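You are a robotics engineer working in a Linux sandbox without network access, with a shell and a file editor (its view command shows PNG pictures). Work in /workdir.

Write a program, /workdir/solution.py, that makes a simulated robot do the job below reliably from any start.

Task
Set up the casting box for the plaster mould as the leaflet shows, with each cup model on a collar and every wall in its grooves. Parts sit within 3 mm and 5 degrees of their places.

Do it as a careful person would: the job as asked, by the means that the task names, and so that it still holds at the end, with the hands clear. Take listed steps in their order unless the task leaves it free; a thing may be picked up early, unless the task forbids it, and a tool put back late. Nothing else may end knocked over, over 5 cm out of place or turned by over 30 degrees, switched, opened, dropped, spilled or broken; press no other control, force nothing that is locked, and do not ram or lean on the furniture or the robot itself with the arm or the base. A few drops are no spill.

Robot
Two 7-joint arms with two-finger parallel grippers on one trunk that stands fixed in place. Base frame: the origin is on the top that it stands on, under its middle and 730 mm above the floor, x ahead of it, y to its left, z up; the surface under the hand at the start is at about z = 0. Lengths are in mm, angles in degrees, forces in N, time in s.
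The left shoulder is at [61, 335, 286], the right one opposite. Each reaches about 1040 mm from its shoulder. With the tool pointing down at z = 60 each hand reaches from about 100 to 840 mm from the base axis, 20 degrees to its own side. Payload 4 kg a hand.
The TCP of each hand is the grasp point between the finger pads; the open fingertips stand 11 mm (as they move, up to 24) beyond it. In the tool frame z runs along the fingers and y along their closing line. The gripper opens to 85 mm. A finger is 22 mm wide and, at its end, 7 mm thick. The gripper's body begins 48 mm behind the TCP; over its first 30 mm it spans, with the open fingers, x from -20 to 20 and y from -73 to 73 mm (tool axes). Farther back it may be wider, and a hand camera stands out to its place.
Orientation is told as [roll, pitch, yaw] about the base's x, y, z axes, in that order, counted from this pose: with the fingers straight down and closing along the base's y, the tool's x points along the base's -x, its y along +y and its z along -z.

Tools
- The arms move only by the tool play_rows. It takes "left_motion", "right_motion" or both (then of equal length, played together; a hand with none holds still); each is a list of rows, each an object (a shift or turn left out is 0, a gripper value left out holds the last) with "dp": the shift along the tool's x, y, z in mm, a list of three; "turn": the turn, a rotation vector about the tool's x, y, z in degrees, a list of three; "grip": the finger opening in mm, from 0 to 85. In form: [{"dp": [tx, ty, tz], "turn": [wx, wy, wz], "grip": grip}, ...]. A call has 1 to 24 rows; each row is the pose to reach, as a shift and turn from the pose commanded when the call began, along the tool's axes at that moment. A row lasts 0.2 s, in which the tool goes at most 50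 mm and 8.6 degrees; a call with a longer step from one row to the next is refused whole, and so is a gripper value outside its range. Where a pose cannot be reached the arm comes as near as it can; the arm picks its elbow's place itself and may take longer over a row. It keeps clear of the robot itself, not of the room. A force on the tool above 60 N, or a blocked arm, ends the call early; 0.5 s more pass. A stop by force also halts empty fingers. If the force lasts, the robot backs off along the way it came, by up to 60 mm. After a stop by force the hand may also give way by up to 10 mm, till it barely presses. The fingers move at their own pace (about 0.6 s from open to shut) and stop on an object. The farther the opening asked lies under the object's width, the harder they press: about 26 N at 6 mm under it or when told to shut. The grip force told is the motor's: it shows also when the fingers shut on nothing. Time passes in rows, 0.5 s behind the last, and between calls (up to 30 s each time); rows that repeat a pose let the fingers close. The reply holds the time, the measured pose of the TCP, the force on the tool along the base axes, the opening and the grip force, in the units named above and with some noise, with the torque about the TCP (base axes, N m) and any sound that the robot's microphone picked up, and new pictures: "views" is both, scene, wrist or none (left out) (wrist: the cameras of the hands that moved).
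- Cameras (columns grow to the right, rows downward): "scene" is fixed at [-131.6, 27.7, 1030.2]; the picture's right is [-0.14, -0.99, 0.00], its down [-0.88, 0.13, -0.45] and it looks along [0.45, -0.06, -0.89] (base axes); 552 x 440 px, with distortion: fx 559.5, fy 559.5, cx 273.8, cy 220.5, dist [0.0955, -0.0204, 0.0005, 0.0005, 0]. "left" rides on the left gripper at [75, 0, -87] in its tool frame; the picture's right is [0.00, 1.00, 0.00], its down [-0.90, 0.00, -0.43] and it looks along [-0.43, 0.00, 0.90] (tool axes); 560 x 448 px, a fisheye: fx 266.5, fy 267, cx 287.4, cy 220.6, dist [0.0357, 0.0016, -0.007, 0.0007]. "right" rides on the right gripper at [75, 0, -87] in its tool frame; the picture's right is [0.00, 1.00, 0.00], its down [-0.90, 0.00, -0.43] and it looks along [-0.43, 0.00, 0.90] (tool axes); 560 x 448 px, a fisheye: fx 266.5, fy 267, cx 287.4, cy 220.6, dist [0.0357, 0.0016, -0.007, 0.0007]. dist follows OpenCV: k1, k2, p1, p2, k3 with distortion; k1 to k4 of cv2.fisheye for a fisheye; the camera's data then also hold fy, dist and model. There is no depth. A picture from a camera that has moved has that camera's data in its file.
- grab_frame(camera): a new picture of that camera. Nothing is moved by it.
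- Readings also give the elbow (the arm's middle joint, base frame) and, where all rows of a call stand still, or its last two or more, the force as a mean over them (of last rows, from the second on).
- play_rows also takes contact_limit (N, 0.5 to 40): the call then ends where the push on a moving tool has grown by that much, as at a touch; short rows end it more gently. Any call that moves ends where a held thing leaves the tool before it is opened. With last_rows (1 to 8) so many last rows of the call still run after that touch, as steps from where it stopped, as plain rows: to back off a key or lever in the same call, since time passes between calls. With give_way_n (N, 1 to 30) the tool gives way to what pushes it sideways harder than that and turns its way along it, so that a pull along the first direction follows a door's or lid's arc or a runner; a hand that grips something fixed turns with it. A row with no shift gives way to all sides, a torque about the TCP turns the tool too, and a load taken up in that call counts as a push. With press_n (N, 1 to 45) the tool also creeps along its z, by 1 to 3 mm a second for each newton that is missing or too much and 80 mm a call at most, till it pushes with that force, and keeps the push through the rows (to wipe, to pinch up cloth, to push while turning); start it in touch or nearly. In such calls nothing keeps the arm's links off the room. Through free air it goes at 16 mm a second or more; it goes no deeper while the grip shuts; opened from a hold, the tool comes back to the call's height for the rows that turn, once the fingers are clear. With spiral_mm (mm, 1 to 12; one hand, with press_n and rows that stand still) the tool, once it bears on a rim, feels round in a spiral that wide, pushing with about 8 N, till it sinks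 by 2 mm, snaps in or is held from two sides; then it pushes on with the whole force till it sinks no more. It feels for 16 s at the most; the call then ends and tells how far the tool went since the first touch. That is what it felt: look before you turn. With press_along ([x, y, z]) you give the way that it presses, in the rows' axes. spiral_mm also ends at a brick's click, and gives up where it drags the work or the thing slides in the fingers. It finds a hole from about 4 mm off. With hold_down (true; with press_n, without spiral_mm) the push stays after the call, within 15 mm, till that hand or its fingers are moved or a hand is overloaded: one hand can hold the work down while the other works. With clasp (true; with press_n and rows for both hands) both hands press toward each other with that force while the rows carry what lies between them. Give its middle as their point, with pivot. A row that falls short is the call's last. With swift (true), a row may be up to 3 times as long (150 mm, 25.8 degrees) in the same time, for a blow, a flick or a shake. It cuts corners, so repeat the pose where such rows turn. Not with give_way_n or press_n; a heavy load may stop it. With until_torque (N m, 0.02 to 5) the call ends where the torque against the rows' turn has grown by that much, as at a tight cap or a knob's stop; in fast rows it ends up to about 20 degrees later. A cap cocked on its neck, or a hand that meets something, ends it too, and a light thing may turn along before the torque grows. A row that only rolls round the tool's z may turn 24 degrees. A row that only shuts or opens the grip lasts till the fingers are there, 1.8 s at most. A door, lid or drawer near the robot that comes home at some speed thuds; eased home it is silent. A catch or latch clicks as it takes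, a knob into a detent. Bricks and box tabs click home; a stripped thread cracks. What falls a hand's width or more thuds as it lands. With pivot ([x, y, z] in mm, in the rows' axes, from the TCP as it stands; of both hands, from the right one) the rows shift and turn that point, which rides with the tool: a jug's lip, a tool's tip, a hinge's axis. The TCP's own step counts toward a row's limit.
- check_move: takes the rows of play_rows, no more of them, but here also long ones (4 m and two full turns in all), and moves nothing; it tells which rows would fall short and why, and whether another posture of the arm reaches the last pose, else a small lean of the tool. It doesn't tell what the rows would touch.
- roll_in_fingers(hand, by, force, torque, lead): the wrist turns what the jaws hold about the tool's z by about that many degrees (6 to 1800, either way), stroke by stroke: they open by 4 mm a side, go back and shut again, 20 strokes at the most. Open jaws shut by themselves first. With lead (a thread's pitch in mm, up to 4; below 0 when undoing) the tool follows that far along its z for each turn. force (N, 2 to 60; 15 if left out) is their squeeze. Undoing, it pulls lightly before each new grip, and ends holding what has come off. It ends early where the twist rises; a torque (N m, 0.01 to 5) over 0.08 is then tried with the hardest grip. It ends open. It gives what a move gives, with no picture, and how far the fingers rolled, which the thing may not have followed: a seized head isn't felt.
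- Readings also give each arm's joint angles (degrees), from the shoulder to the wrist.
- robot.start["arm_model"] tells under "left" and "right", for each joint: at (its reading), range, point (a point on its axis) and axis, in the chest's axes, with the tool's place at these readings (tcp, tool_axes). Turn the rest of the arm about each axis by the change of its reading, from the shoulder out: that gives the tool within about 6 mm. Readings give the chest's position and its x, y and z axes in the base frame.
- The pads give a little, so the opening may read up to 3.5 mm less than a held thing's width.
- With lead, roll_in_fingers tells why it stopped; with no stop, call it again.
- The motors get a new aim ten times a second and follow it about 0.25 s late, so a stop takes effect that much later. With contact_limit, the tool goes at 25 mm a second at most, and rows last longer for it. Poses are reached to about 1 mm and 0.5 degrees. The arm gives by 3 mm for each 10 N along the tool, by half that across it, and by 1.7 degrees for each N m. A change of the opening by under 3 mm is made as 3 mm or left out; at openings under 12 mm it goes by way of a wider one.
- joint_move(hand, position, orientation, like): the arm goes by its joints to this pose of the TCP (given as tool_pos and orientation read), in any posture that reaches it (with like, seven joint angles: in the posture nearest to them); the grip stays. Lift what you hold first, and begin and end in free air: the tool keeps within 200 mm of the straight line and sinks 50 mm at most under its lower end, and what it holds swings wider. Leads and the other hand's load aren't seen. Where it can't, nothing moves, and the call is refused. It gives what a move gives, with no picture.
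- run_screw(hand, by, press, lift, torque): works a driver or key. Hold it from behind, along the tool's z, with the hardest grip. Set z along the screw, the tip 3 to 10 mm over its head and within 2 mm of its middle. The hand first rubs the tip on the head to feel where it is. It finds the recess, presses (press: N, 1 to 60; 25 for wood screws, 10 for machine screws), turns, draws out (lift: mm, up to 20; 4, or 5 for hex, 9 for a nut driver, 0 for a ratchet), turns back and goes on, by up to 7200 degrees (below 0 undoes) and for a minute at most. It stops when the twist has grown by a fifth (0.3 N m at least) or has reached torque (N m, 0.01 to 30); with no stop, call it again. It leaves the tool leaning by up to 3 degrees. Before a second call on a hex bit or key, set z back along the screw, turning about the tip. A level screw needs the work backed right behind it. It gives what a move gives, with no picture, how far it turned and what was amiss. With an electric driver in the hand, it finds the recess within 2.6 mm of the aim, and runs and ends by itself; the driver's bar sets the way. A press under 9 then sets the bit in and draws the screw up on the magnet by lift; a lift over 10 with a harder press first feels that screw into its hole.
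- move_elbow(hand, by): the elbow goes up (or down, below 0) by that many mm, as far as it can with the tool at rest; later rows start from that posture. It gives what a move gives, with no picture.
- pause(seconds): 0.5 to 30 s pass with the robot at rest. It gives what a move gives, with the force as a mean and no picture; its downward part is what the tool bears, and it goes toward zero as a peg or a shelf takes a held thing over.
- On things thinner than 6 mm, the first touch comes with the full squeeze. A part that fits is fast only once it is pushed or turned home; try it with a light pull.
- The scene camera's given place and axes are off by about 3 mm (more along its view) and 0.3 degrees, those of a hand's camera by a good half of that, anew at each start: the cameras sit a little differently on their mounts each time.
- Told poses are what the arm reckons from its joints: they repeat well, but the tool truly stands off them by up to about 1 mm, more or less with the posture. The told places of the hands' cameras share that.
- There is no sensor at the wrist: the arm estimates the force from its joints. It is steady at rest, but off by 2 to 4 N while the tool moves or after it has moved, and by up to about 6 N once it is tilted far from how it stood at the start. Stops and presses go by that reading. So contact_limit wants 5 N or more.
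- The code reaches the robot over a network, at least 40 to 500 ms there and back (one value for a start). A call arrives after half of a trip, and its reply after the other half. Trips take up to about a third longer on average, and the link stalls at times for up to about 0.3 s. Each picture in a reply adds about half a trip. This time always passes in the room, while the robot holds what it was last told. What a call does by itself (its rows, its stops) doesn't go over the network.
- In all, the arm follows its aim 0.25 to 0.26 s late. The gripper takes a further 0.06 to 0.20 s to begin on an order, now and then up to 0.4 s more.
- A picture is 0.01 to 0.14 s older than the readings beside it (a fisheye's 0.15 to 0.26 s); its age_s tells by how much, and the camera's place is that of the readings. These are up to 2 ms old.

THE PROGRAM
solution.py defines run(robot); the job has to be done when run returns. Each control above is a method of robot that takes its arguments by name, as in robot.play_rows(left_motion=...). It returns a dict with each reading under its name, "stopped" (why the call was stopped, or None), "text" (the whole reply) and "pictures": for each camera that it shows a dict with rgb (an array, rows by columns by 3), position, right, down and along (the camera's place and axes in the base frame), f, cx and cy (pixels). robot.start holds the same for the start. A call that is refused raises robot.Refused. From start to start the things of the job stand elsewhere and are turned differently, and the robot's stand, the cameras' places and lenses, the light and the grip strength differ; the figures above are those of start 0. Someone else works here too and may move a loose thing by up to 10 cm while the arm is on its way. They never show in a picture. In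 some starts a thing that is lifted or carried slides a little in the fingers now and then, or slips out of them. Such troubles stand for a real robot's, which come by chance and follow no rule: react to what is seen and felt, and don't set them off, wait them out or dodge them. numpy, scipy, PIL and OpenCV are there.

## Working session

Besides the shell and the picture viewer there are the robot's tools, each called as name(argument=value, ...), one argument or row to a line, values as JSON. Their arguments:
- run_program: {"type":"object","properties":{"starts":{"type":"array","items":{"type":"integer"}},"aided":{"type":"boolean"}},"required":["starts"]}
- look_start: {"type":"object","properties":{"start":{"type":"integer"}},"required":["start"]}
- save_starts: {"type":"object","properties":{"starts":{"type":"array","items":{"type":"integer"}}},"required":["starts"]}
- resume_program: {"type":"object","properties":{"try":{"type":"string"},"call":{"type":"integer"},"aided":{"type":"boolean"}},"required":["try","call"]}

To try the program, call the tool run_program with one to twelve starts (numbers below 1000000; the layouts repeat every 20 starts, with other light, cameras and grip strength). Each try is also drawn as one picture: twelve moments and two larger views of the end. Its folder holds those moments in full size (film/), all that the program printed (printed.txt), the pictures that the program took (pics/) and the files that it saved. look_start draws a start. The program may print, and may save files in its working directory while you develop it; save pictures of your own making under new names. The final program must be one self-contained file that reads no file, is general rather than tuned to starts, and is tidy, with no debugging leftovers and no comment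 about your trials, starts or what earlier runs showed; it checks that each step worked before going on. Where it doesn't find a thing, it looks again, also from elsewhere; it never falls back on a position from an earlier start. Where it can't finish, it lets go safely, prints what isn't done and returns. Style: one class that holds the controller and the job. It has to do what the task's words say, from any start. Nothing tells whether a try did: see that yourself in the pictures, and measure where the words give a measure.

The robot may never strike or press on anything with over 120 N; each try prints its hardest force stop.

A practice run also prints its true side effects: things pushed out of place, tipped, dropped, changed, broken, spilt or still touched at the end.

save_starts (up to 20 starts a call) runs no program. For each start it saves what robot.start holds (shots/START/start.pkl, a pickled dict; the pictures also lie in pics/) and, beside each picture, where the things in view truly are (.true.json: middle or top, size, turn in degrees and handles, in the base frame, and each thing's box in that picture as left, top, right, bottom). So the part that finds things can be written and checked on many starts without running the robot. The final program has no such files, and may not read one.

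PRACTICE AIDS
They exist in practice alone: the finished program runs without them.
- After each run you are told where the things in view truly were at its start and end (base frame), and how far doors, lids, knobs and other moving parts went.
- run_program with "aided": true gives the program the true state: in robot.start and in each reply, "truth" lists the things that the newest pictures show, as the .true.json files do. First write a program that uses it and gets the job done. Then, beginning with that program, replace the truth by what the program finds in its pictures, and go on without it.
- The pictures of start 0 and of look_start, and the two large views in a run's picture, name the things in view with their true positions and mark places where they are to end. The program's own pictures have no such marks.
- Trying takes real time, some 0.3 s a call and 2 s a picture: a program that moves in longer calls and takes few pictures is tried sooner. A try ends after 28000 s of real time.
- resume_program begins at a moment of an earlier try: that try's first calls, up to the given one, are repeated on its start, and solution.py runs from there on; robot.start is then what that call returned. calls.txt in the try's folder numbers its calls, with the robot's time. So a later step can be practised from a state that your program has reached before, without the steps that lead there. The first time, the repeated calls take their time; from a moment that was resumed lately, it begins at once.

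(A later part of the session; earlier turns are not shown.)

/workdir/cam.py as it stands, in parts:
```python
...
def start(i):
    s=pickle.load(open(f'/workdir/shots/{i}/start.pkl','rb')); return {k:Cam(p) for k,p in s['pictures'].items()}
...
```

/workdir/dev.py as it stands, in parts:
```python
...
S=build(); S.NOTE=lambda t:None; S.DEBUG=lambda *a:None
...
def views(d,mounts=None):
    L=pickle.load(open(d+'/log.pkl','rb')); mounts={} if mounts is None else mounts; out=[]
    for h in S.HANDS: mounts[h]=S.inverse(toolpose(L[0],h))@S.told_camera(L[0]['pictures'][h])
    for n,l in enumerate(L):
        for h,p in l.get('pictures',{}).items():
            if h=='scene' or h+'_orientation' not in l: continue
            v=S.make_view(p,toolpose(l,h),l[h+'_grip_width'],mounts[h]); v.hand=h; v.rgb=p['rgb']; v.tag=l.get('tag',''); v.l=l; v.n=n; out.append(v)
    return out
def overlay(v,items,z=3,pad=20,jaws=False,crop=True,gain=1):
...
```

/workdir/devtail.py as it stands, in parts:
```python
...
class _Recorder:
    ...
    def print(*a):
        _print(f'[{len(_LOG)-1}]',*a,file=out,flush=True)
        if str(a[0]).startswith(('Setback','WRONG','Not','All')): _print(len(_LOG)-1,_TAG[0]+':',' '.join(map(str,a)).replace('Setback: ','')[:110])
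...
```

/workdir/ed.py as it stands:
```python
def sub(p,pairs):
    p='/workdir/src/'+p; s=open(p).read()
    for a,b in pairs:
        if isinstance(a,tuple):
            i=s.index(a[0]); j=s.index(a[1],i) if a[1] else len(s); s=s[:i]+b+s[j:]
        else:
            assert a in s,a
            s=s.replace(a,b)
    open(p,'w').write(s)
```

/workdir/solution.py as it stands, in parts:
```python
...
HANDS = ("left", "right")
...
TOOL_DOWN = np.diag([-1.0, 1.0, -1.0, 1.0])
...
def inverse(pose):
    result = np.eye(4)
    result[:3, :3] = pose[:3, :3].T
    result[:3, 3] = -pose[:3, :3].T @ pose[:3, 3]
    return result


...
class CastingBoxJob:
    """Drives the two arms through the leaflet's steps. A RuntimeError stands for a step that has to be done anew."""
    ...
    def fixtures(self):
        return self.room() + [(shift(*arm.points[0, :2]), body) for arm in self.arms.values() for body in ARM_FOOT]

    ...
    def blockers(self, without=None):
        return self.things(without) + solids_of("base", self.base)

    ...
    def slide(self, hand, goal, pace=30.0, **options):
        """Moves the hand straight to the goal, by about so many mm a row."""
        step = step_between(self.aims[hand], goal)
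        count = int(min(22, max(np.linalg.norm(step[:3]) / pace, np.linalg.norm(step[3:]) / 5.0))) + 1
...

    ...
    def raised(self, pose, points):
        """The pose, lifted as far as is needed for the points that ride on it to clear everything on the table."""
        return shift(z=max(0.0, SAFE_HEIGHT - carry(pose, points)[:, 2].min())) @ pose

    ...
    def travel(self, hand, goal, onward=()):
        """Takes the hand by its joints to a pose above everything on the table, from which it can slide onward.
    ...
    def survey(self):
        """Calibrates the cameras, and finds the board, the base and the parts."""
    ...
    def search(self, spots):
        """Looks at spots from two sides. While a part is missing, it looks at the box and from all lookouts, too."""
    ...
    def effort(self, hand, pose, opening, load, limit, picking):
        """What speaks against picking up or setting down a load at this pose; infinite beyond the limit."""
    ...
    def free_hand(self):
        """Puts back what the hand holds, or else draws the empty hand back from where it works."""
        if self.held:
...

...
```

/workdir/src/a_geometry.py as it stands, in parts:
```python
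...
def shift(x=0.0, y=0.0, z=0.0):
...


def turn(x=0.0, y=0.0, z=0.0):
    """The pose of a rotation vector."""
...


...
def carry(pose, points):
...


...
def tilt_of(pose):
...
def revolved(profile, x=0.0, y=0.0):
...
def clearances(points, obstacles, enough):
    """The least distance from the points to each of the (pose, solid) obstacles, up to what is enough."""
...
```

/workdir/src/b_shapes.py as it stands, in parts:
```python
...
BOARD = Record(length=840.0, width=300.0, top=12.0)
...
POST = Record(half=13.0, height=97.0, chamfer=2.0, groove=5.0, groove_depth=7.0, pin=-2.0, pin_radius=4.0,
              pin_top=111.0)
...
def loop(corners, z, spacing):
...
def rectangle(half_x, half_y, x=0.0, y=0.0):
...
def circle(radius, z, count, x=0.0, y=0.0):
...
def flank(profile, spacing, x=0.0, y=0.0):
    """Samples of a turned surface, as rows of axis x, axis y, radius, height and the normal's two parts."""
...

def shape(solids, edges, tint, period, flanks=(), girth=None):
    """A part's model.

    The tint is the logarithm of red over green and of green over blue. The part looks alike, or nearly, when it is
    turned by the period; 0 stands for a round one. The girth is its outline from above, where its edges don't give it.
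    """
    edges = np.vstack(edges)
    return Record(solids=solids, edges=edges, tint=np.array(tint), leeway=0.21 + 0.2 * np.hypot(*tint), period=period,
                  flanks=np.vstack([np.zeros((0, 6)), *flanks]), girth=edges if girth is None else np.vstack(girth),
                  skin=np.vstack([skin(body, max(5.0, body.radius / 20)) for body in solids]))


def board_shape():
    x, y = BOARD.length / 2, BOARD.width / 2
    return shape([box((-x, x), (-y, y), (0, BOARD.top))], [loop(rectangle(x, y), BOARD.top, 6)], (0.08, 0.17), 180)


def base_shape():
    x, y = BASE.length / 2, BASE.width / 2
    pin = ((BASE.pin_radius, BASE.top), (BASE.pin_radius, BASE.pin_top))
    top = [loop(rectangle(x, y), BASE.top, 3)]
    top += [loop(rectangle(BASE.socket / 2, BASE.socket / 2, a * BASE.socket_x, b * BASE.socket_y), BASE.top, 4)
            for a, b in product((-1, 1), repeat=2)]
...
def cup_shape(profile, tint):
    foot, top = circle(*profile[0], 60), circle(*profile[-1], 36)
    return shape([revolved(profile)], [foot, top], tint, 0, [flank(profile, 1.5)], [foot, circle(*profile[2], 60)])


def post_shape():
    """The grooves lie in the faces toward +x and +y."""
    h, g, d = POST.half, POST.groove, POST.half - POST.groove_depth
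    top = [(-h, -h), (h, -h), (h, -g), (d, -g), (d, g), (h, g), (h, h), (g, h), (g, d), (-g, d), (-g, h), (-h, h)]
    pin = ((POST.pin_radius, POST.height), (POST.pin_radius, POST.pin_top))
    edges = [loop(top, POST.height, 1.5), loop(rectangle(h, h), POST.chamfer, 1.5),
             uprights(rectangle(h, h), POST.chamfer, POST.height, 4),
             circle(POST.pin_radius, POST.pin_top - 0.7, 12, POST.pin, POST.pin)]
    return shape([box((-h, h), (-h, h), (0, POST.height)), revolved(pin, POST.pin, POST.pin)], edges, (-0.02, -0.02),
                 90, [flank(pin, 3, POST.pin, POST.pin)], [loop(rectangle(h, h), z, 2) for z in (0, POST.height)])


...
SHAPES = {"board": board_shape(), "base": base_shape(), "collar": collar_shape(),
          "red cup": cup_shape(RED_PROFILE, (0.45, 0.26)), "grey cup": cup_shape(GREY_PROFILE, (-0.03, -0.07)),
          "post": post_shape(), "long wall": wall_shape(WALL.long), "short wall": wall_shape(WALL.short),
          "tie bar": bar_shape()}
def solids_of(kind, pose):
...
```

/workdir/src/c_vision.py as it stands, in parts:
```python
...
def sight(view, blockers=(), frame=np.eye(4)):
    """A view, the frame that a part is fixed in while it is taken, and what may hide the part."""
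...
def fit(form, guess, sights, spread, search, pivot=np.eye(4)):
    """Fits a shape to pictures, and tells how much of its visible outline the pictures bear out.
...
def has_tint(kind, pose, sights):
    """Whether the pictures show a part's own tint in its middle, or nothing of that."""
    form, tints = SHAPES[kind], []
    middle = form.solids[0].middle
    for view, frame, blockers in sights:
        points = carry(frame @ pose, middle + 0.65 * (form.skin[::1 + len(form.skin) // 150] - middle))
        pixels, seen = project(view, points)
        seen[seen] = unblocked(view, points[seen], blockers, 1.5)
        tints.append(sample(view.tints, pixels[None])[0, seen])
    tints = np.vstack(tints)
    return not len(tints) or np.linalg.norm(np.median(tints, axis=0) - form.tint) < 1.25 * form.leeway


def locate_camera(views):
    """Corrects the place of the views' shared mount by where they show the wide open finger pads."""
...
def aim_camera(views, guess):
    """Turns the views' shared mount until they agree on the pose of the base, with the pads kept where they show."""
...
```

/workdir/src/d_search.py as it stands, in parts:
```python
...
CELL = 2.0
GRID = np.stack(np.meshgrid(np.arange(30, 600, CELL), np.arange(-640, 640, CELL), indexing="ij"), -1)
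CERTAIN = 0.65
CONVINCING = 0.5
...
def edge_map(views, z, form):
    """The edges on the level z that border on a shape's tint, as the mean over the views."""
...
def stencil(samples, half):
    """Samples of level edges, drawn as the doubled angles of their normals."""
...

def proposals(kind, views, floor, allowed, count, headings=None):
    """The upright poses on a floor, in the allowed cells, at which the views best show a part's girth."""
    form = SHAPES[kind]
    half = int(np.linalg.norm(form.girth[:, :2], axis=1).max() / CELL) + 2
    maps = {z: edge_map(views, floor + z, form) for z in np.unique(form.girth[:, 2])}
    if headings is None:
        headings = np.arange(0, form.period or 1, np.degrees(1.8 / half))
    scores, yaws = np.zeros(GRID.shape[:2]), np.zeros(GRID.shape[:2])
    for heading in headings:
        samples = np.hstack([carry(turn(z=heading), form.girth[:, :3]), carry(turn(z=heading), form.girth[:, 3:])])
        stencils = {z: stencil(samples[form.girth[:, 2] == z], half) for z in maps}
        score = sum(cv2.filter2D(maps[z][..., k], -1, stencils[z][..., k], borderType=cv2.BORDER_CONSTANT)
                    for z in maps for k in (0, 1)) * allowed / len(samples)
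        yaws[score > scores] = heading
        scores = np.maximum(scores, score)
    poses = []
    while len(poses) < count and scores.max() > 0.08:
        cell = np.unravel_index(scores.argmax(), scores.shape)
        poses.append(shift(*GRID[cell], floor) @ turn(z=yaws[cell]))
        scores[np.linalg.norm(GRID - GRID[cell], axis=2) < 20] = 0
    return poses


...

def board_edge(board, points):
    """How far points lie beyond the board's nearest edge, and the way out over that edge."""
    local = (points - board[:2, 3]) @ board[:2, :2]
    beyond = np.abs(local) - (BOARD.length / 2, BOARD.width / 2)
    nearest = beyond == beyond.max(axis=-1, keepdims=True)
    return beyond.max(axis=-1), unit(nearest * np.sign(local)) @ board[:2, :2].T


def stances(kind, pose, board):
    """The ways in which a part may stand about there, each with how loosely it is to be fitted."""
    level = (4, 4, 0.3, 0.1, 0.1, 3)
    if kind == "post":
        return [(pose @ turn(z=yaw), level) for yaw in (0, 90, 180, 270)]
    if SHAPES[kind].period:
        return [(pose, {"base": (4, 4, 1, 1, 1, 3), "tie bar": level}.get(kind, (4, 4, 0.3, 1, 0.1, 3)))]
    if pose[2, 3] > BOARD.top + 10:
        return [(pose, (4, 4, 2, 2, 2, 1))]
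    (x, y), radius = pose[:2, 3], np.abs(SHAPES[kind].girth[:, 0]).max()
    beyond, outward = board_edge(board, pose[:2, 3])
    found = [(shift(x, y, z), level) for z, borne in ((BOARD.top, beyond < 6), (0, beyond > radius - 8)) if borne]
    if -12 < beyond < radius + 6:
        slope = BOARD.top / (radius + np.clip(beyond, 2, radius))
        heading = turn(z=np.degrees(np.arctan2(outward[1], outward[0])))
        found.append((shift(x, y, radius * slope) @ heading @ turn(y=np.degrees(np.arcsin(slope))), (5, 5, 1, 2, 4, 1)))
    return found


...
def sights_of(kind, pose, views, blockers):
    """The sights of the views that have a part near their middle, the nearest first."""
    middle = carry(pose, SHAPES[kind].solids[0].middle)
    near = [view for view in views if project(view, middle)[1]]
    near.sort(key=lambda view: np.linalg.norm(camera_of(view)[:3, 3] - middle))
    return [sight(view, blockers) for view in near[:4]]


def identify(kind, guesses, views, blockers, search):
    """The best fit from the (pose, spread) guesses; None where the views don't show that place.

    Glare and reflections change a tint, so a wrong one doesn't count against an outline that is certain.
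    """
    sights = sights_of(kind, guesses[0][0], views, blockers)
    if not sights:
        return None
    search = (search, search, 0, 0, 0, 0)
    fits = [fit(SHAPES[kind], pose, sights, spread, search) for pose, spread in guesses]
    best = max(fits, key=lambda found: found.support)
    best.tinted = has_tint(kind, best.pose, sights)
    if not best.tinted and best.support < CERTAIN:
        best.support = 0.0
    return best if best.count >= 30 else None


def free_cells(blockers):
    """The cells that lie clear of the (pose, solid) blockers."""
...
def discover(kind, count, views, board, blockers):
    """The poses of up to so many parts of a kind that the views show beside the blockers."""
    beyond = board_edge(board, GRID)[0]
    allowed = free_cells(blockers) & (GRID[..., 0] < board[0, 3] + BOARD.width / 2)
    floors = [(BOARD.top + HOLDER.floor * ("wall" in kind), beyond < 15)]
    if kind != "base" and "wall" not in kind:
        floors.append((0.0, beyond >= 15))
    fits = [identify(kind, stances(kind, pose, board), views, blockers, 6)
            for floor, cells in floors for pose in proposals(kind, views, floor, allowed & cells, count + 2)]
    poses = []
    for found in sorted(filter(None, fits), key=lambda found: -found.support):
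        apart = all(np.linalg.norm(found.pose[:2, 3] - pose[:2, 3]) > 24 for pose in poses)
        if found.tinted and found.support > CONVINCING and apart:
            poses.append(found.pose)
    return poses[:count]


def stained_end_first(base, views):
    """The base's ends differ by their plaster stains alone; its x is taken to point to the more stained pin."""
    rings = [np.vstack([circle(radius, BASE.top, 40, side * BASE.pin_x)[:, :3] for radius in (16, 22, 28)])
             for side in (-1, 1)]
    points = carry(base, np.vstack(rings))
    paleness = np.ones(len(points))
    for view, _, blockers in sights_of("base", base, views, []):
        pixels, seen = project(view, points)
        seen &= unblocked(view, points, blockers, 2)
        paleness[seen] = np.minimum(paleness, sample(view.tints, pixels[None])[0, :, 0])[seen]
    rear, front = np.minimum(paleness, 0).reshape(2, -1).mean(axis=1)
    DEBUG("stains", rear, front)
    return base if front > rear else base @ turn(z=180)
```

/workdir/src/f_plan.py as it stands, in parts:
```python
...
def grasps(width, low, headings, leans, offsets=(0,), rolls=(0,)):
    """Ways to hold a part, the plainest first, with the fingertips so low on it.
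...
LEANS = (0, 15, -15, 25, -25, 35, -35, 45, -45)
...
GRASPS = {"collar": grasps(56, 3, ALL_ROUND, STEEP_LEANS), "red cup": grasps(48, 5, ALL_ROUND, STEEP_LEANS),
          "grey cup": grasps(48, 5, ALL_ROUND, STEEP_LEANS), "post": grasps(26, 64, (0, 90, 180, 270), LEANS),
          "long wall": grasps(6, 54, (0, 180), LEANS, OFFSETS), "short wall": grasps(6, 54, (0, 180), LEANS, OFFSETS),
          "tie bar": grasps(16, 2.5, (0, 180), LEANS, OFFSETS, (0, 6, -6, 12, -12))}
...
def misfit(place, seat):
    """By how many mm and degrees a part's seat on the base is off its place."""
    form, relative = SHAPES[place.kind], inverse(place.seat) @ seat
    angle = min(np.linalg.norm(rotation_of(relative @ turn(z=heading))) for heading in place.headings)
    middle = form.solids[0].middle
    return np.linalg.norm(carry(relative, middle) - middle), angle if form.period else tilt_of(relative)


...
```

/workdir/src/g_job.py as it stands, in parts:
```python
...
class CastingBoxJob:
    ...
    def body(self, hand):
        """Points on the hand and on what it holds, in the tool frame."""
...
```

```bash
cd /workdir && cp -r src src_bak_026 && python - <<'E'
from ed import sub
sub('b_shapes.py',[
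('''def shape(solids, edges, tint, period, flanks=(), girth=None):''','''def shape(solids, edges, tint, period, flanks=(), girth=None, fallen=None):'''),
(('''    """A part's model.''','''def board_shape'''),'''    """A part's model.

    The tint is the logarithm of red over green and of green over blue. The part looks alike, or nearly, when it is
    turned by the period; 0 stands for a round one. The girth is its outline from above, where its edges don't give it.
    Each of its rests is a pose in which it can lie on the origin, with its girth and period then.
    """
    edges = np.vstack(edges)
    upright = Record(pose=np.eye(4), girth=edges if girth is None else np.vstack(girth), period=period)
    return Record(solids=solids, edges=edges, tint=np.array(tint), leeway=0.21 + 0.2 * np.hypot(*tint), period=period,
                  flanks=np.vstack([np.zeros((0, 6)), *flanks]), rests=[upright, *filter(None, [fallen])],
                  skin=np.vstack([skin(body, max(5.0, body.radius / 20)) for body in solids]))


def on_its_side(profile, level):
    """The rest of a part that has fallen over, and whose outline then shows on this level."""
    radius, half = profile[0][0], profile[-1][1] / 2
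    corners = [(z - half, side * r) for side in (1, -1) for r, z in profile[::side]]
    return Record(pose=shift(-half, 0, radius) @ turn(y=90), girth=loop(corners, level, 2), period=360)


'''),
('''    return shape([revolved(profile)], [foot, top], tint, 0, [flank(profile, 1.5)], [foot, circle(*profile[2], 60)])''',
 '''    return shape([revolved(profile)], [foot, top], tint, 0, [flank(profile, 1.5)], [foot, circle(*profile[2], 60)],
                 on_its_side(profile, profile[0][0]))'''),
('''[loop(rectangle(h, h), z, 2) for z in (0, POST.height)])''','''[loop(rectangle(h, h), z, 2) for z in (0, POST.height)],
                 on_its_side(((h, 0), (h, POST.height)), 2 * h))'''),
])
sub('d_search.py',[
(('''def proposals(''','''def board_edge'''),'''def proposals(form, rest, views, floor, allowed, count, headings=None):
    """The poses of a rest on a floor, in the allowed cells, at which the views best show its girth."""
    girth = rest.girth
    half = int(np.linalg.norm(girth[:, :2], axis=1).max() / CELL) + 2
    maps = {z: edge_map(views, floor + z, form) for z in np.unique(girth[:, 2])}
    if headings is None:
        headings = np.arange(0, rest.period or 1, np.degrees(1.8 / half))
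    scores, yaws = np.zeros(GRID.shape[:2]), np.zeros(GRID.shape[:2])
    for heading in headings:
        samples = np.hstack([carry(turn(z=heading), girth[:, :3]), carry(turn(z=heading), girth[:, 3:])])
        stencils = {z: stencil(samples[girth[:, 2] == z], half) for z in maps}
        score = sum(cv2.filter2D(maps[z][..., k], -1, stencils[z][..., k], borderType=cv2.BORDER_CONSTANT)
                    for z in maps for k in (0, 1)) * allowed / len(samples)
        yaws[score > scores] = heading
        scores = np.maximum(scores, score)
    poses = []
    while len(poses) < count and scores.max() > 0.08:
        cell = np.unravel_index(scores.argmax(), scores.shape)
        poses.append(shift(*GRID[cell], floor) @ turn(z=yaws[cell]) @ rest.pose)
        scores[np.linalg.norm(GRID - GRID[cell], axis=2) < 20] = 0
    return poses


def find_board(views):
    form = SHAPES["board"]
    for pose in proposals(form, form.rests[0], views, 0.0, True, 1, np.arange(81, 99.1, 0.75)):
        return pose
    raise RuntimeError("the board is not to be seen")


'''),
('''    level = (4, 4, 0.3, 0.1, 0.1, 3)
    if kind == "post":
        return [(pose @ turn(z=yaw), level) for yaw in (0, 90, 180, 270)]
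''','''    level, loose = (4, 4, 0.3, 0.1, 0.1, 3), (4, 4, 4, 4, 4, 1)
    if kind == "post":
        return [(pose @ turn(z=yaw), loose if has_fallen(pose) else level) for yaw in (0, 90, 180, 270)]
'''),
('''    if pose[2, 3] > BOARD.top + 10:
        return [(pose, (4, 4, 2, 2, 2, 1))]
    (x, y), radius = pose[:2, 3], np.abs(SHAPES[kind].girth[:, 0]).max()
''','''    if has_fallen(pose):
        return [(pose, loose)]
    if pose[2, 3] > BOARD.top + 10:
        return [(pose, (4, 4, 2, 2, 2, 1))]
    (x, y), radius = pose[:2, 3], np.abs(SHAPES[kind].edges[:, 0]).max()
'''),
('''def stances(''','''def has_fallen(pose):
    return tilt_of(pose) > 45


def stances('''),
('''    search = (search, search, 0, 0, 0, 0)
    fits = [fit(SHAPES[kind], pose, sights, spread, search) for pose, spread in guesses]
''','''    fits = [fit(SHAPES[kind], pose, sights, spread, np.r_[search * (np.abs(pose[2, :3]) < 0.7), 0, 0, 0])
            for pose, spread in guesses]
'''),
(('''    fits = [identify(kind, stances''','''def stained_end_first'''),'''    form, poses, middles = SHAPES[kind], [], []
    for rest, needed in zip(form.rests, (CONVINCING, CERTAIN)):
        fits = [identify(kind, stances(kind, pose, board), views, blockers, 6) for floor, cells in floors
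                if len(poses) < count for pose in proposals(form, rest, views, floor, allowed & cells, count + 2)]
        for found in sorted(filter(None, fits), key=lambda found: -found.support):
            middle = carry(found.pose, form.solids[0].middle)
            if found.tinted and found.support > needed and all(np.linalg.norm(middle - other) > 24 for other in middles):
                poses.append(found.pose)
                middles.append(middle)
    return poses[:count]


'''),
])
E
grep -n "girth" src/*.py | head -30
cat > t23.py <<'E'
# lying parts in 'after' pictures:  python t23.py run
from dev import *
import time
d='runs/'+sys.argv[1]; mounts={}; V=views(d,mounts); sv=[v for v in V if v.tag=='survey'][2:]; af=[v for v in V if v.tag=='after']
for h in S.HANDS: S.locate_camera([v for v in sv if v.hand==h])
board=S.find_board(sv); base=S.discover('base',1,sv,board,[])[0]
for h in S.HANDS: S.aim_camera([v for v in sv if v.hand==h],base)
board=S.fit(S.SHAPES['board'],board,[S.sight(v) for v in sv],(5,5,.1,.02,.02,1),(4,4,0,0,0,0)).pose
bl=S.solids_of('base',base); ims=[]
_id=S.identify
def ident(kind,g,*a):
    f=_id(kind,g,*a)
    if f and S.has_fallen(g[0][0]): print('   try',kind,S.carry(g[0][0],S.SHAPES[kind].solids[0].middle),'->',S.carry(f.pose,S.SHAPES[kind].solids[0].middle),round(S.tilt_of(f.pose)),round(f.support,2),f.count,f.tinted)
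    return f
S.identify=ident
for kind,n in (('long wall',2),('short wall',2),('collar',2),('red cup',1),('tie bar',2),('post',4),('grey cup',1)):
    t=time.time(); n+=len(sys.argv)>2
    ps=S.discover(kind,n,af,board,bl)
    for p in ps:
        print(kind,S.carry(p,S.SHAPES[kind].solids[0].middle),round(S.tilt_of(p)),round(time.time()-t,1))
        if S.has_fallen(p): ims+=[cv2.resize(overlay(s[0],[(kind,p,bl)]),(320,320)) for s in S.sights_of(kind,p,af,[])[:2]]
    for p in ps: bl=bl+S.solids_of(kind,p)
if ims:
    ims+=[ims[0]*0]*(-len(ims)%4); cv2.imwrite('view/a.png',np.vstack([np.hstack(ims[i:i+4]) for i in range(0,len(ims),4)])[...,::-1])
E
python t23.py 025_start10 extra
```

```text
src/b_shapes.py:55:def shape(solids, edges, tint, period, flanks=(), girth=None, fallen=None):
src/b_shapes.py:59:    turned by the period; 0 stands for a round one. The girth is its outline from above, where its edges don't give it.
src/b_shapes.py:60:    Each of its rests is a pose in which it can lie on the origin, with its girth and period then.
src/b_shapes.py:63:    upright = Record(pose=np.eye(4), girth=edges if girth is None else np.vstack(girth), period=period)
src/b_shapes.py:73:    return Record(pose=shift(-half, 0, radius) @ turn(y=90), girth=loop(corners, level, 2), period=360)
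src/b_shapes.py:124:    return shape([box((-x, x), (-y, y), (0, WALL.height))], top + ends, (-0.03, -0.04), 180, girth=top)
src/d_search.py:62:    """The poses of a rest on a floor, in the allowed cells, at which the views best show its girth."""
src/d_search.py:63:    girth = rest.girth
src/d_search.py:64:    half = int(np.linalg.norm(girth[:, :2], axis=1).max() / CELL) + 2
src/d_search.py:65:    maps = {z: edge_map(views, floor + z, form) for z in np.unique(girth[:, 2])}
src/d_search.py:70:        samples = np.hstack([carry(turn(z=heading), girth[:, :3]), carry(turn(z=heading), girth[:, 3:])])
src/d_search.py:71:        stencils = {z: stencil(samples[girth[:, 2] == z], half) for z in maps}
long wall [376.2  305.48  65.11] 1 4.5
long wall [436.28 302.7   65.84] 1 4.5
short wall [323.62 306.79  65.91] 1 2.7
collar [ 226.24 -251.23   18.36] 0 4.2
collar [ 440.92 -356.02   18.49] 0 4.2
   try red cup [420.  -24.   35.9] -> [419.15 -22.42  40.2 ] 89 0.29 516 True
   try red cup [422.  -56.   35.9] -> [422.62 -56.16  36.52] 89 0.24 503 True
   try red cup [466.  172.   35.9] -> [473.52 171.65  29.04] 90 0.32 476 True
   try red cup [462.  -10.   35.9] -> [466.89 -10.93  37.55] 85 0.37 518 True
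   try red cup [ 116.  -232.    23.9] -> [ 117.35 -231.66   21.74] 96 0.83 458 True
   try red cup [ 138.  -220.    23.9] -> [ 134.67 -221.96   36.24] 95 0.33 423 True
   try red cup [  96.  -234.    23.9] -> [  97.26 -236.24   28.45] 90 0.22 467 True
   try red cup [  74.  -258.    23.9] -> [  76.01 -253.26   17.3 ] 83 0.0 546 False
red cup [ 117.35 -231.66   21.74] 96 8.2
tie bar [465.74 124.63  17.52] 0 10.8
tie bar [464.69 -55.91  18.07] 0 10.8
tie bar [466.96 153.89  18.25] 0 10.8
   try post [386. 326.  25.] -> [385.33 323.66  30.43] 86 0.33 117 True
   try post [236. 306.  25.] -> [236.52 303.74  27.93] 89 0.36 630 True
   try post [386. 306.  25.] -> [377.25 312.3   22.07] 94 0.63 298 True
   try post [386. 286.  25.] -> [376.77 291.9   35.46] 92 0.38 340 True
   try post [386. 350.  25.] -> [387.24 354.85  26.34] 92 0.53 89 True
   try post [236. 326.  25.] -> [236.48 327.18  27.97] 93 0.33 475 True
   try post [386. 264.  25.] -> [391.29 264.39  20.37] 92 0.0 88 False
   try post [510. 534.  13.] -> [509.95 533.56  15.55] 89 0.39 174 True
   try post [168.  88.  13.] -> [176.6   81.24  15.8 ] 87 0.12 401 True
   try post [118. 536.  13.] -> [117.61 536.24  13.35] 93 0.28 157 True
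   try post [352. 538.  13.] -> [356.08 544.41   9.23] 92 0.33 213 True
   try post [144. -70.  13.] -> [143.85 -66.49  15.2 ] 90 0.19 427 True
   try post [ 76. 510.  13.] -> [ 74.65 509.48  15.31] 89 0.21 131 True
   try post [112. 510.  13.] -> [115.86 509.34  16.54] 88 0.18 263 True
post [ 349.45 -266.22   59.34] 0 24.7
post [ 435.79 -265.12   59.46] 0 24.7
post [ 434.53 -179.44   59.87] 0 24.7
post [ 349.65 -179.92   59.72] 0 24.7
   try grey cup [ 330. -372.   36.] -> [ 331.46 -370.9    21.79] 92 0.46 347 True
   try grey cup [270. 280.  36.] -> [271.4  281.09  30.69] 96 0.33 392 True
   try grey cup [270. 328.  36.] -> [271.48 324.28  34.07] 100 0.31 242 True
   try grey cup [92. -8. 24.] -> [86.18 -2.76 14.91] 96 0.29 425 True
   try grey cup [ 350. -504.   24.] -> [ 352.38 -506.6    19.15] 95 0.0 233 False
   try grey cup [382. 546.  24.] -> [382.03 545.01  23.6 ] 76 0.6 165 True
   try grey cup [ 276. -498.   24.] -> [ 276.53 -497.17   28.76] 85 0.0 259 False
grey cup [ 332.91 -374.97   32.15] 0 7.9
```

```bash
cd /workdir && python - <<'E'
from ed import sub
sub('d_search.py',[("CERTAIN = 0.65","CERTAIN = 0.7"),
("    form, poses, middles = SHAPES[kind], [], []\n","    form, poses = SHAPES[kind], []\n"),
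(("            middle = carry(found.pose, form.solids[0].middle)\n","    return poses[:count]"),
'''            others = [body for pose in poses for body in solids_of(kind, pose)]
            apart = (clearances(carry(found.pose, form.skin), others, 0) > -1).all()
            if found.tinted and found.support > needed and apart:
                poses.append(found.pose)
''')])
sub('f_plan.py',[('''"post": grasps(26, 64, (0, 90, 180, 270), LEANS),''','''"post": grasps(26, 64, (0, 90, 180, 270), LEANS, (0, 4, -4)),''')])
E
sed -n 1,200p sim.py; python - <<'E'
from dev import *
# does the overlap test catch copies of every kind, shifted by 0..40 mm?
for kind in S.SEARCH_ORDER:
    f=S.SHAPES[kind]
    print(kind,[ (d,round(S.clearances(S.carry(S.shift(*d),f.skin),S.solids_of(kind,np.eye(4)),0).min(),1)) for d in ((0,0,0),(.3,.2,0),(2,0,0),(20,0,0),(29,0,0),(0,3,0),(0,20,0))])
E
```

```text
# dry run of the planner with a perfect robot and true poses
from dev import *
import time,types
S.NOTE=lambda t:None
def world(i):
    s=pickle.load(open(f'shots/{i}/start.pkl','rb')); J=S.CastingBoxJob(types.SimpleNamespace(start=s)); T=truth(i)
    lw=truths(i,'long wall'); J.board=at(max(t['centre'][0] for t in lw)-75,lw[0]['centre'][1]-290,0,90)
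    b=truths(i,'base')[0]; J.base=at(*b['centre'][:2],11.5,b['yaw'])
    for k in S.SEARCH_ORDER:
        for t in truths(i,k):
            P=at(*t['centre'][:2],t['foot_top_z'][0],t['yaw'])
            if t['tilt']>3:
                r=28 if k=='collar' else 24; P=at(*t['centre'][:2],r*np.sin(np.radians(t['tilt'])),180)@S.turn(y=t['tilt']); P[0,3]+=t['size'][2]/2*np.sin(np.radians(t['tilt']))
            J.parts.append(S.Record(kind=k,pose=P,seat=None))
            if 'wall' in k: J.bays.append((P,S.HOLDER_BAY))
    return J
if __name__=='__main__':
  for i in map(int,sys.argv[1:]):
    J=world(i); t0=time.time(); out=[]
    for step in J.steps:
        while any(p.part is None for p in step):
            places=[p for p in step if p.part is None]
            if places[0].kind=='post': places=[min(places,key=lambda p:S.board_edge(J.board,S.carry(J.base,p.seat[:3,3])[:2])[0])]
            pl=J.plan(places)
            if pl is None: out.append('NONE '+places[0].kind); break
            out.append('%s%s%d/%d'%(pl.part.kind[:2],pl.hand[0].upper(),180.5-S.tilt_of(pl.way.tool),pl.cost))
            pl.place=J.best_seat(pl.hand,pl.part.kind,pl.way.grip,places)[1]
            pl.part.seat=pl.place.seat; pl.part.pose=J.base@pl.place.seat; pl.place.part=pl.part
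        else: continue
        break
    print(i,*out,round(time.time()-t0),flush=True)
long wall [((0, 0, 0), np.float64(0.0)), ((0.3, 0.2, 0), np.float64(-0.3)), ((2, 0, 0), np.float64(-2.0)), ((20, 0, 0), np.float64(-3.0)), ((29, 0, 0), np.float64(-3.0)), ((0, 3, 0), np.float64(-3.0)), ((0, 20, 0), np.float64(0.0))]
short wall [((0, 0, 0), np.float64(0.0)), ((0.3, 0.2, 0), np.float64(-0.3)), ((2, 0, 0), np.float64(-2.0)), ((20, 0, 0), np.float64(-3.0)), ((29, 0, 0), np.float64(-3.0)), ((0, 3, 0), np.float64(-3.0)), ((0, 20, 0), np.float64(0.0))]
collar [((0, 0, 0), np.float64(-0.0)), ((0.3, 0.2, 0), np.float64(-0.4)), ((2, 0, 0), np.float64(-2.0)), ((20, 0, 0), np.float64(-4.7)), ((29, 0, 0), np.float64(-4.7)), ((0, 3, 0), np.float64(-2.9)), ((0, 20, 0), np.float64(-4.7))]
red cup [((0, 0, 0), np.float64(-1.2)), ((0.3, 0.2, 0), np.float64(-1.5)), ((2, 0, 0), np.float64(-2.8)), ((20, 0, 0), np.float64(-19.4)), ((29, 0, 0), np.float64(-17.8)), ((0, 3, 0), np.float64(-3.0)), ((0, 20, 0), np.float64(-19.4))]
tie bar [((0, 0, 0), np.float64(-3.2)), ((0.3, 0.2, 0), np.float64(-3.4)), ((2, 0, 0), np.float64(-4.3)), ((20, 0, 0), np.float64(-4.3)), ((29, 0, 0), np.float64(-4.3)), ((0, 3, 0), np.float64(-3.0)), ((0, 20, 0), np.float64(-2.1))]
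post [((0, 0, 0), np.float64(0.0)), ((0.3, 0.2, 0), np.float64(-0.3)), ((2, 0, 0), np.float64(-2.0)), ((20, 0, 0), np.float64(-6.0)), ((29, 0, 0), np.float64(0.0)), ((0, 3, 0), np.float64(-3.0)), ((0, 20, 0), np.float64(-6.0))]
grey cup [((0, 0, 0), np.float64(-2.3)), ((0.3, 0.2, 0), np.float64(-2.5)), ((2, 0, 0), np.float64(-3.0)), ((20, 0, 0), np.float64(-17.8)), ((29, 0, 0), np.float64(-17.8)), ((0, 3, 0), np.float64(-3.0)), ((0, 20, 0), np.float64(-17.8))]
```

```bash
cd /workdir && python - <<'E'
from ed import sub
sub('b_shapes.py',[(('''    edges = np.vstack(edges)
    upright''','''def on_its_side'''),'''    edges, middle = np.vstack(edges), solids[0].middle
    surface = np.vstack([skin(body, max(5.0, body.radius / 20)) for body in solids])
    upright = Record(pose=np.eye(4), girth=edges if girth is None else np.vstack(girth), period=period)
    return Record(solids=solids, edges=edges, flanks=np.vstack([np.zeros((0, 6)), *flanks]), skin=surface,
                  middle=middle, core=middle + 0.65 * (surface[::1 + len(surface) // 150] - middle),
                  tint=np.array(tint), leeway=0.21 + 0.2 * np.hypot(*tint), period=period,
                  rests=[upright, *filter(None, [fallen])])


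''')])
sub('c_vision.py',[('''    middle = form.solids[0].middle
''',''),("carry(frame @ pose, middle + 0.65 * (form.skin[::1 + len(form.skin) // 150] - middle))","carry(frame @ pose, form.core)")])
sub('d_search.py',[("carry(pose, SHAPES[kind].solids[0].middle)","carry(pose, SHAPES[kind].middle)"),
("(clearances(carry(found.pose, form.skin), others, 0) > -1).all()","(clearances(carry(found.pose, form.core), others, 1) > 0).all()")])
sub('f_plan.py',[('''    middle = form.solids[0].middle
    return np.linalg.norm(carry(relative, middle) - middle), angle''','''    return np.linalg.norm(carry(relative, form.middle) - form.middle), angle''')])
E
python t23.py 025_start10 extra | grep -v "  try"
cat > probe_topple.py <<'E'


def run(robot):
    job = CastingBoxJob(robot)
    job.survey()
    pick = int(robot.start["left_tool_pos"][0] * 10) % 2
    posts = sorted([p for p in job.parts if p.kind == "post"], key=lambda p: p.pose[0, 3] - 0.3 * p.pose[1, 3])
    todo = [p for p in job.parts if p.kind == ("red cup", "grey cup")[pick]] + posts[:1]
    for part in todo:
        hand = HANDS[int(part.pose[1, 3] < 0)]
        w = GRASPS[part.kind].width
        way = next((way for way in GRASPS[part.kind].ways if job.effort(hand, part.pose @ way.tool, w + 16, carry(way.grip, SHAPES[part.kind].skin), 60, True) < 60), None)
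        room = cv2.distanceTransform((free_cells(job.blockers() + job.bays + job.fixtures()[4:7] + job.fixtures()[-4:]) & (GRID[..., 0] > 150) & (GRID[..., 0] < job.board[0, 3] + 120) & (GRID[..., 1] < 0) & (GRID[..., 1] > -440)).astype(np.uint8), cv2.DIST_L2, 3)
        room[np.abs(board_edge(job.board, GRID)[0]) < 40] = 0
        spot = GRID[np.unravel_index(room.argmax(), room.shape)]
        floor = 12 * (board_edge(job.board, spot)[0] < 0)
        try:
            job.pick(Record(hand=hand, part=part, way=way))
            best = None
            for yaw in range(0, 360, 30):
                for s in (1, -1):
                    pose = shift(*spot, floor + 60) @ turn(z=yaw) @ turn(y=s * 62) @ shift(z=-SHAPES[part.kind].middle[2]) @ inverse(way.tool @ way.grip) @ way.tool
                    rest = way.tool
                    pose = shift(*spot, floor + 60) @ turn(z=yaw) @ TOOL_DOWN @ turn(y=s * 62) @ shift(z=-10)
                    e = job.effort(hand, pose, w + 16, carry(way.grip, SHAPES[part.kind].skin), 100, False)
                    if best is None or e < best[0]:
                        best = e, pose
            pose = best[1]
            job.travel(hand, job.raised(pose, job.body(hand)), [pose])
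            job.slide(hand, pose)
            job.held = None
            job.slide(hand, job.aims[hand], grip=w + 16, look=True)
            print("All toppled", part.kind, spot, round(best[0]))
            job.search([np.r_[spot, 0]])
        except RuntimeError as e:
            print("Setback", e)
            job.free_hand()
    job.run()
E
cat src/*.py probe_topple.py devtail.py > solution.py
```

```text
long wall [376.2  305.48  65.11] 1 3.2
long wall [436.28 302.7   65.84] 1 3.2
short wall [323.62 306.79  65.91] 1 1.7
collar [ 226.24 -251.23   18.36] 0 2.8
collar [ 440.92 -356.02   18.49] 0 2.8
red cup [ 117.35 -231.66   21.74] 96 6.8
tie bar [465.74 124.63  17.52] 0 7.7
tie bar [464.69 -55.91  18.07] 0 7.7
post [ 349.45 -266.22   59.34] 0 15.3
post [ 435.79 -265.12   59.46] 0 15.3
post [ 434.53 -179.44   59.87] 0 15.3
post [ 349.65 -179.92   59.72] 0 15.3
grey cup [ 332.91 -374.97   32.15] 0 5.0
```

run_program(
  starts=[0,2,3,6],
)

```text
start 0: the program ran to its end; ended at 1158 s after 283 calls; force stops 0; side effects: none; picture: runs/027_start0/film.png
truly, at the start (base frame, mm): casting base middle [248.0, -34.0, 35.0], turned -6.0 degrees; model collar middle [281.0, -218.0, 19.0], turned 13.0 degrees; cup model middle [283.0, -420.0, 38.0], turned -70.0 degrees; model collar middle [155.0, -293.0, 7.0], turned -102.0 degrees; cup model middle [350.0, -405.0, 32.0], turned -90.0 degrees; corner post middle [350.0, -230.0, 68.0], turned -98.0 degrees; corner post middle [350.0, -315.0, 68.0], turned -93.0 degrees; corner post middle [435.0, -230.0, 68.0], turned 2.0 degrees; corner post middle [435.0, -315.0, 68.0], turned 7.0 degrees; long wall middle [435.0, 255.0, 66.0], turned -90.0 degrees; long wall middle [375.0, 255.0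, 66.0], turned -90.0 degrees; short wall middle [315.0, 255.0, 66.0], turned -90.0 degrees; short wall middle [255.0, 255.0, 66.0], turned -90.0 degrees; tie bar middle [465.0, 75.0, 19.0], turned -92.0 degrees; tie bar middle [492.0, -130.0, 19.0], turned -83.0 degrees; wall holder middle [345.0, 255.0, 28.0], turned -90.0 degrees
truly, at the end (base frame, mm): casting base middle [248.0, -34.0, 35.0], turned -6.0 degrees; model collar middle [289.0, -38.0, 38.0], turned 37.0 degrees; cup model middle [207.0, -30.0, 69.0], turned 14.0 degrees; model collar middle [207.0, -29.0, 37.0], turned -93.0 degrees; cup model middle [288.0, -38.0, 65.0], turned 9.0 degrees; corner post middle [419.0, -173.0, 25.0], turned 3.0 degrees; corner post middle [351.0, 15.0, 77.0], turned 174.0 degrees; corner post middle [439.0, -288.0, 25.0], turned 5.0 degrees; corner post middle [338.0, -104.0, 76.0], turned 83.0 degrees; long wall middle [435.0, 255.0, 66.0], turned -90.0 degrees; long wall middle [375.0, 255.0, 66.0], turned -90.0 degrees; short wall middle [315.0, 255.0, 66.0], turned -90.0 degrees; short wall middle [255.0, 255.0, 66.0], turned -90.0 degrees; tie bar middle [465.0, 75.0, 19.0], turned -92.0 degrees; tie bar middle [492.0, -130.0, 19.0], turned -83.0 degrees; blue t-shirt middle [328.0, -626.0, 32.0], its own corners (two of the hem, then the upper outer ends) [[249.0, -630.0, 1.0], [321.0, -622.0, 1.0], [378.0, -724.0, 1.0], [274.0, -549.0, 1.0]], the middle of its top edge [412.0, -648.0, 5.0], 20% lying open
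41 grip red cup: All toppled red cup [ 256. -324.] 1
61 grip post: All toppled post [ 418. -154.] 0
242 release post: no post is to be had.
253 check: no post is to be had.
257 search: no post is to be had.
261 search: no post is to be had.
265 search: no post is to be had.
269 search: no post is to be had.
273 search: no post is to be had.
277 search: no post is to be had.
281 search: no post is to be had.
283 search: Not done: post, post, long wall, long wall, short wall, short wall, tie bar, tie bar.
real 858 cpu 279 calls 284 pics 102

start 2: the program ran to its end; ended at 4174 s after 767 calls; force stops 0; side effects: none; picture: runs/027_start2/film.png
truly, at the start (base frame, mm): casting base middle [320.0, 65.0, 36.0], turned -90.0 degrees; model collar middle [260.0, -130.0, 19.0], turned -90.0 degrees; cup model middle [230.0, -336.0, 38.0], turned 0.0 degrees; model collar middle [202.0, -214.0, 17.0], turned -155.0 degrees; cup model middle [323.0, -311.0, 32.0], turned -18.0 degrees; corner post middle [350.0, -130.0, 68.0], turned -98.0 degrees; corner post middle [350.0, -215.0, 68.0], turned -93.0 degrees; corner post middle [435.0, -130.0, 68.0], turned 2.0 degrees; corner post middle [435.0, -215.0, 68.0], turned 7.0 degrees; long wall middle [435.0, 355.0, 66.0], turned -90.0 degrees; long wall middle [375.0, 355.0, 66.0], turned -90.0 degrees; short wall middle [315.0, 355.0, 66.0], turned -90.0 degrees; short wall middle [255.0, 355.0, 66.0], turned -90.0 degrees; tie bar middle [465.0, 175.0, 19.0], turned -92.0 degrees; tie bar middle [486.0, -87.0, 19.0], turned -99.0 degrees; wall holder middle [345.0, 355.0, 28.0], turned -90.0 degrees
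truly, at the end (base frame, mm): casting base middle [320.0, 65.0, 36.0], turned -90.0 degrees; model collar middle [320.0, 25.0, 39.0], turned 2.0 degrees; cup model middle [320.0, 106.0, 72.0], turned 105.0 degrees; model collar middle [321.0, 106.0, 39.0], turned -97.0 degrees; cup model middle [320.0, 24.0, 66.0], turned -58.0 degrees; corner post middle [380.0, 163.0, 77.0], turned 180.0 degrees; corner post middle [385.0, -25.0, 80.0], turned 90.0 degrees; corner post middle [260.0, 163.0, 77.0], turned -90.0 degrees; corner post middle [260.0, -33.0, 77.0], turned 0.0 degrees; long wall middle [348.0, 19.0, 69.0], turned -97.0 degrees; long wall middle [260.0, 66.0, 74.0], turned -90.0 degrees; short wall middle [431.0, 71.0, 33.0], turned 87.0 degrees; short wall middle [254.0, 355.0, 66.0], turned -90.0 degrees; tie bar middle [466.0, 175.0, 19.0], turned -91.0 degrees; tie bar middle [486.0, -87.0, 19.0], turned -99.0 degrees; blue t-shirt middle [328.0, -526.0, 32.0], its own corners (two of the hem, then the upper outer ends) [[249.0, -530.0, 1.0], [321.0, -522.0, 1.0], [377.0, -624.0, 1.0], [273.0, -449.0, 1.0]], the middle of its top edge [412.0, -548.0, 5.0], 20% lying open
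40 grip grey cup: All toppled grey cup [ 414. -296.] 1
60 approach post: Setback a short wall is not where it was
133 approach grey cup: the right hand fell short: its way is barred.
331 approach short wall: a short wall is not where it was.
355 lower short wall: the left hand fell short: its way is barred.
377 approach short wall: a short wall is not where it was.
388 approach short wall: a short wall is not where it was.
433 release short wall: the left hand fell short: its way is barred.
443 check: WRONG post empty
443 check: WRONG long wall empty
469 check: no post is to be had.
509 approach post: a post is not where it was.
546 check: no post is to be had.
581 check: no post is to be had.
620 approach post: a post is not where it was.
656 check: no post is to be had.
691 check: no post is to be had.
730 approach post: a post is not where it was.
766 check: no post is to be had.
767 check: Not done: post, long wall, short wall, short wall, tie bar, tie bar.
real 3105 cpu 1611 calls 768 pics 275

start 3: the program ran to its end; ended at 792 s after 262 calls; force stops 0; side effects: none; picture: runs/027_start3/film.png
truly, at the start (base frame, mm): casting base middle [211.0, -79.0, 36.0], turned 58.0 degrees; model collar middle [383.0, -474.0, 19.0], turned 157.0 degrees; cup model middle [138.0, -440.0, 32.0], turned -85.0 degrees; model collar middle [233.0, -382.0, 19.0], turned 93.0 degrees; cup model middle [301.0, -463.0, 32.0], turned -90.0 degrees; corner post middle [300.0, -288.0, 68.0], turned -98.0 degrees; corner post middle [300.0, -373.0, 68.0], turned -93.0 degrees; corner post middle [385.0, -288.0, 68.0], turned 2.0 degrees; corner post middle [385.0, -373.0, 68.0], turned 7.0 degrees; long wall middle [384.0, 197.0, 66.0], turned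 -90.0 degrees; long wall middle [324.0, 197.0, 66.0], turned -90.0 degrees; short wall middle [264.0, 197.0, 66.0], turned -90.0 degrees; short wall middle [204.0, 197.0, 66.0], turned -90.0 degrees; tie bar middle [414.0, 18.0, 19.0], turned -92.0 degrees; tie bar middle [415.0, -162.0, 19.0], turned -88.0 degrees; mould board middle [310.0, -93.0, 6.0], turned -90.0 degrees
truly, at the end (base frame, mm): casting base middle [211.0, -79.0, 36.0], turned 58.0 degrees; model collar middle [232.0, -44.0, 39.0], turned -84.0 degrees; cup model middle [189.0, -114.0, 72.0], turned 36.0 degrees; model collar middle [189.0, -114.0, 39.0], turned 166.0 degrees; cup model middle [232.0, -44.0, 66.0], turned 13.0 degrees; corner post middle [329.0, -208.0, 25.0], turned -144.0 degrees; corner post middle [313.0, -28.0, 77.0], turned 148.0 degrees; corner post middle [210.0, -193.0, 77.0], turned 58.0 degrees; corner post middle [211.0, 36.0, 77.0], turned -122.0 degrees; long wall middle [384.0, 197.0, 66.0], turned -90.0 degrees; long wall middle [324.0, 197.0, 66.0], turned -90.0 degrees; short wall middle [264.0, 197.0, 66.0], turned -90.0 degrees; short wall middle [204.0, 197.0, 66.0], turned -90.0 degrees; tie bar middle [414.0, 18.0, 19.0], turned -92.0 degrees; tie bar middle [415.0, -162.0, 19.0], turned -88.0 degrees; blue t-shirt middle [278.0, -676.0, 32.0], its own corners (two of the hem, then the upper outer ends) [[199.0, -680.0, 1.0], [271.0, -672.0, 1.0], [328.0, -774.0, 1.0], [224.0, -599.0, 1.0]], the middle of its top edge [362.0, -698.0, 5.0], 20% lying open
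31 approach red cup: Setback the red cup is not where it was
49 grip post: All toppled post [ 328. -202.] 15
84 approach collar: a red cup is not where it was.
228 release post: no post is to be had.
233 search: no post is to be had.
237 search: no post is to be had.
241 search: no post is to be had.
245 search: no post is to be had.
249 search: no post is to be had.
253 search: no post is to be had.
257 search: no post is to be had.
261 search: no post is to be had.
262 search: Not done: post, long wall, long wall, short wall, short wall, tie bar, tie bar.
real 595 cpu 158 calls 263 pics 94

start 6: the program ran to its end; ended at 81 s after 27 calls; force stops 0; side effects: none; picture: runs/027_start6/film.png
truly, at the start (base frame, mm): casting base middle [217.0, 59.0, 36.0], turned -79.0 degrees; model collar middle [394.0, -306.0, 19.0], turned 62.0 degrees; cup model middle [127.0, -247.0, 26.0], turned 90.0 degrees; model collar middle [218.0, -336.0, 19.0], turned 177.0 degrees; cup model middle [300.0, -305.0, 32.0], turned -90.0 degrees; corner post middle [300.0, -130.0, 68.0], turned -98.0 degrees; corner post middle [300.0, -215.0, 68.0], turned -93.0 degrees; corner post middle [385.0, -130.0, 68.0], turned 2.0 degrees; corner post middle [385.0, -215.0, 68.0], turned 7.0 degrees; long wall middle [385.0, 355.0, 66.0], turned -90.0 degrees; long wall middle [325.0, 355.0, 66.0], turned -90.0 degrees; short wall middle [265.0, 355.0, 66.0], turned -90.0 degrees; short wall middle [205.0, 355.0, 66.0], turned -90.0 degrees; tie bar middle [375.0, 155.0, 19.0], turned -72.0 degrees; tie bar middle [415.0, -5.0, 19.0], turned -88.0 degrees; mould board middle [310.0, 65.0, 6.0], turned -90.0 degrees
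truly, at the end (base frame, mm): casting base middle [217.0, 59.0, 36.0], turned -79.0 degrees; model collar middle [394.0, -306.0, 19.0], turned 62.0 degrees; cup model middle [127.0, -247.0, 26.0], turned 90.0 degrees; model collar middle [218.0, -336.0, 19.0], turned 177.0 degrees; cup model middle [300.0, -305.0, 32.0], turned -90.0 degrees; corner post middle [300.0, -130.0, 68.0], turned -98.0 degrees; corner post middle [300.0, -215.0, 68.0], turned -93.0 degrees; corner post middle [385.0, -130.0, 68.0], turned 2.0 degrees; corner post middle [385.0, -215.0, 68.0], turned 7.0 degrees; long wall middle [385.0, 355.0, 66.0], turned -90.0 degrees; long wall middle [325.0, 355.0, 66.0], turned -90.0 degrees; short wall middle [265.0, 355.0, 66.0], turned -90.0 degrees; short wall middle [205.0, 355.0, 66.0], turned -90.0 degrees; tie bar middle [375.0, 155.0, 19.0], turned -72.0 degrees; tie bar middle [415.0, -5.0, 19.0], turned -88.0 degrees; wall holder middle [295.0, 355.0, 28.0], turned -90.0 degrees
FAILED 27 survey AttributeError("'NoneType' object has no attribute 'tool'")
real 137 cpu 48 calls 28 pics 14
```

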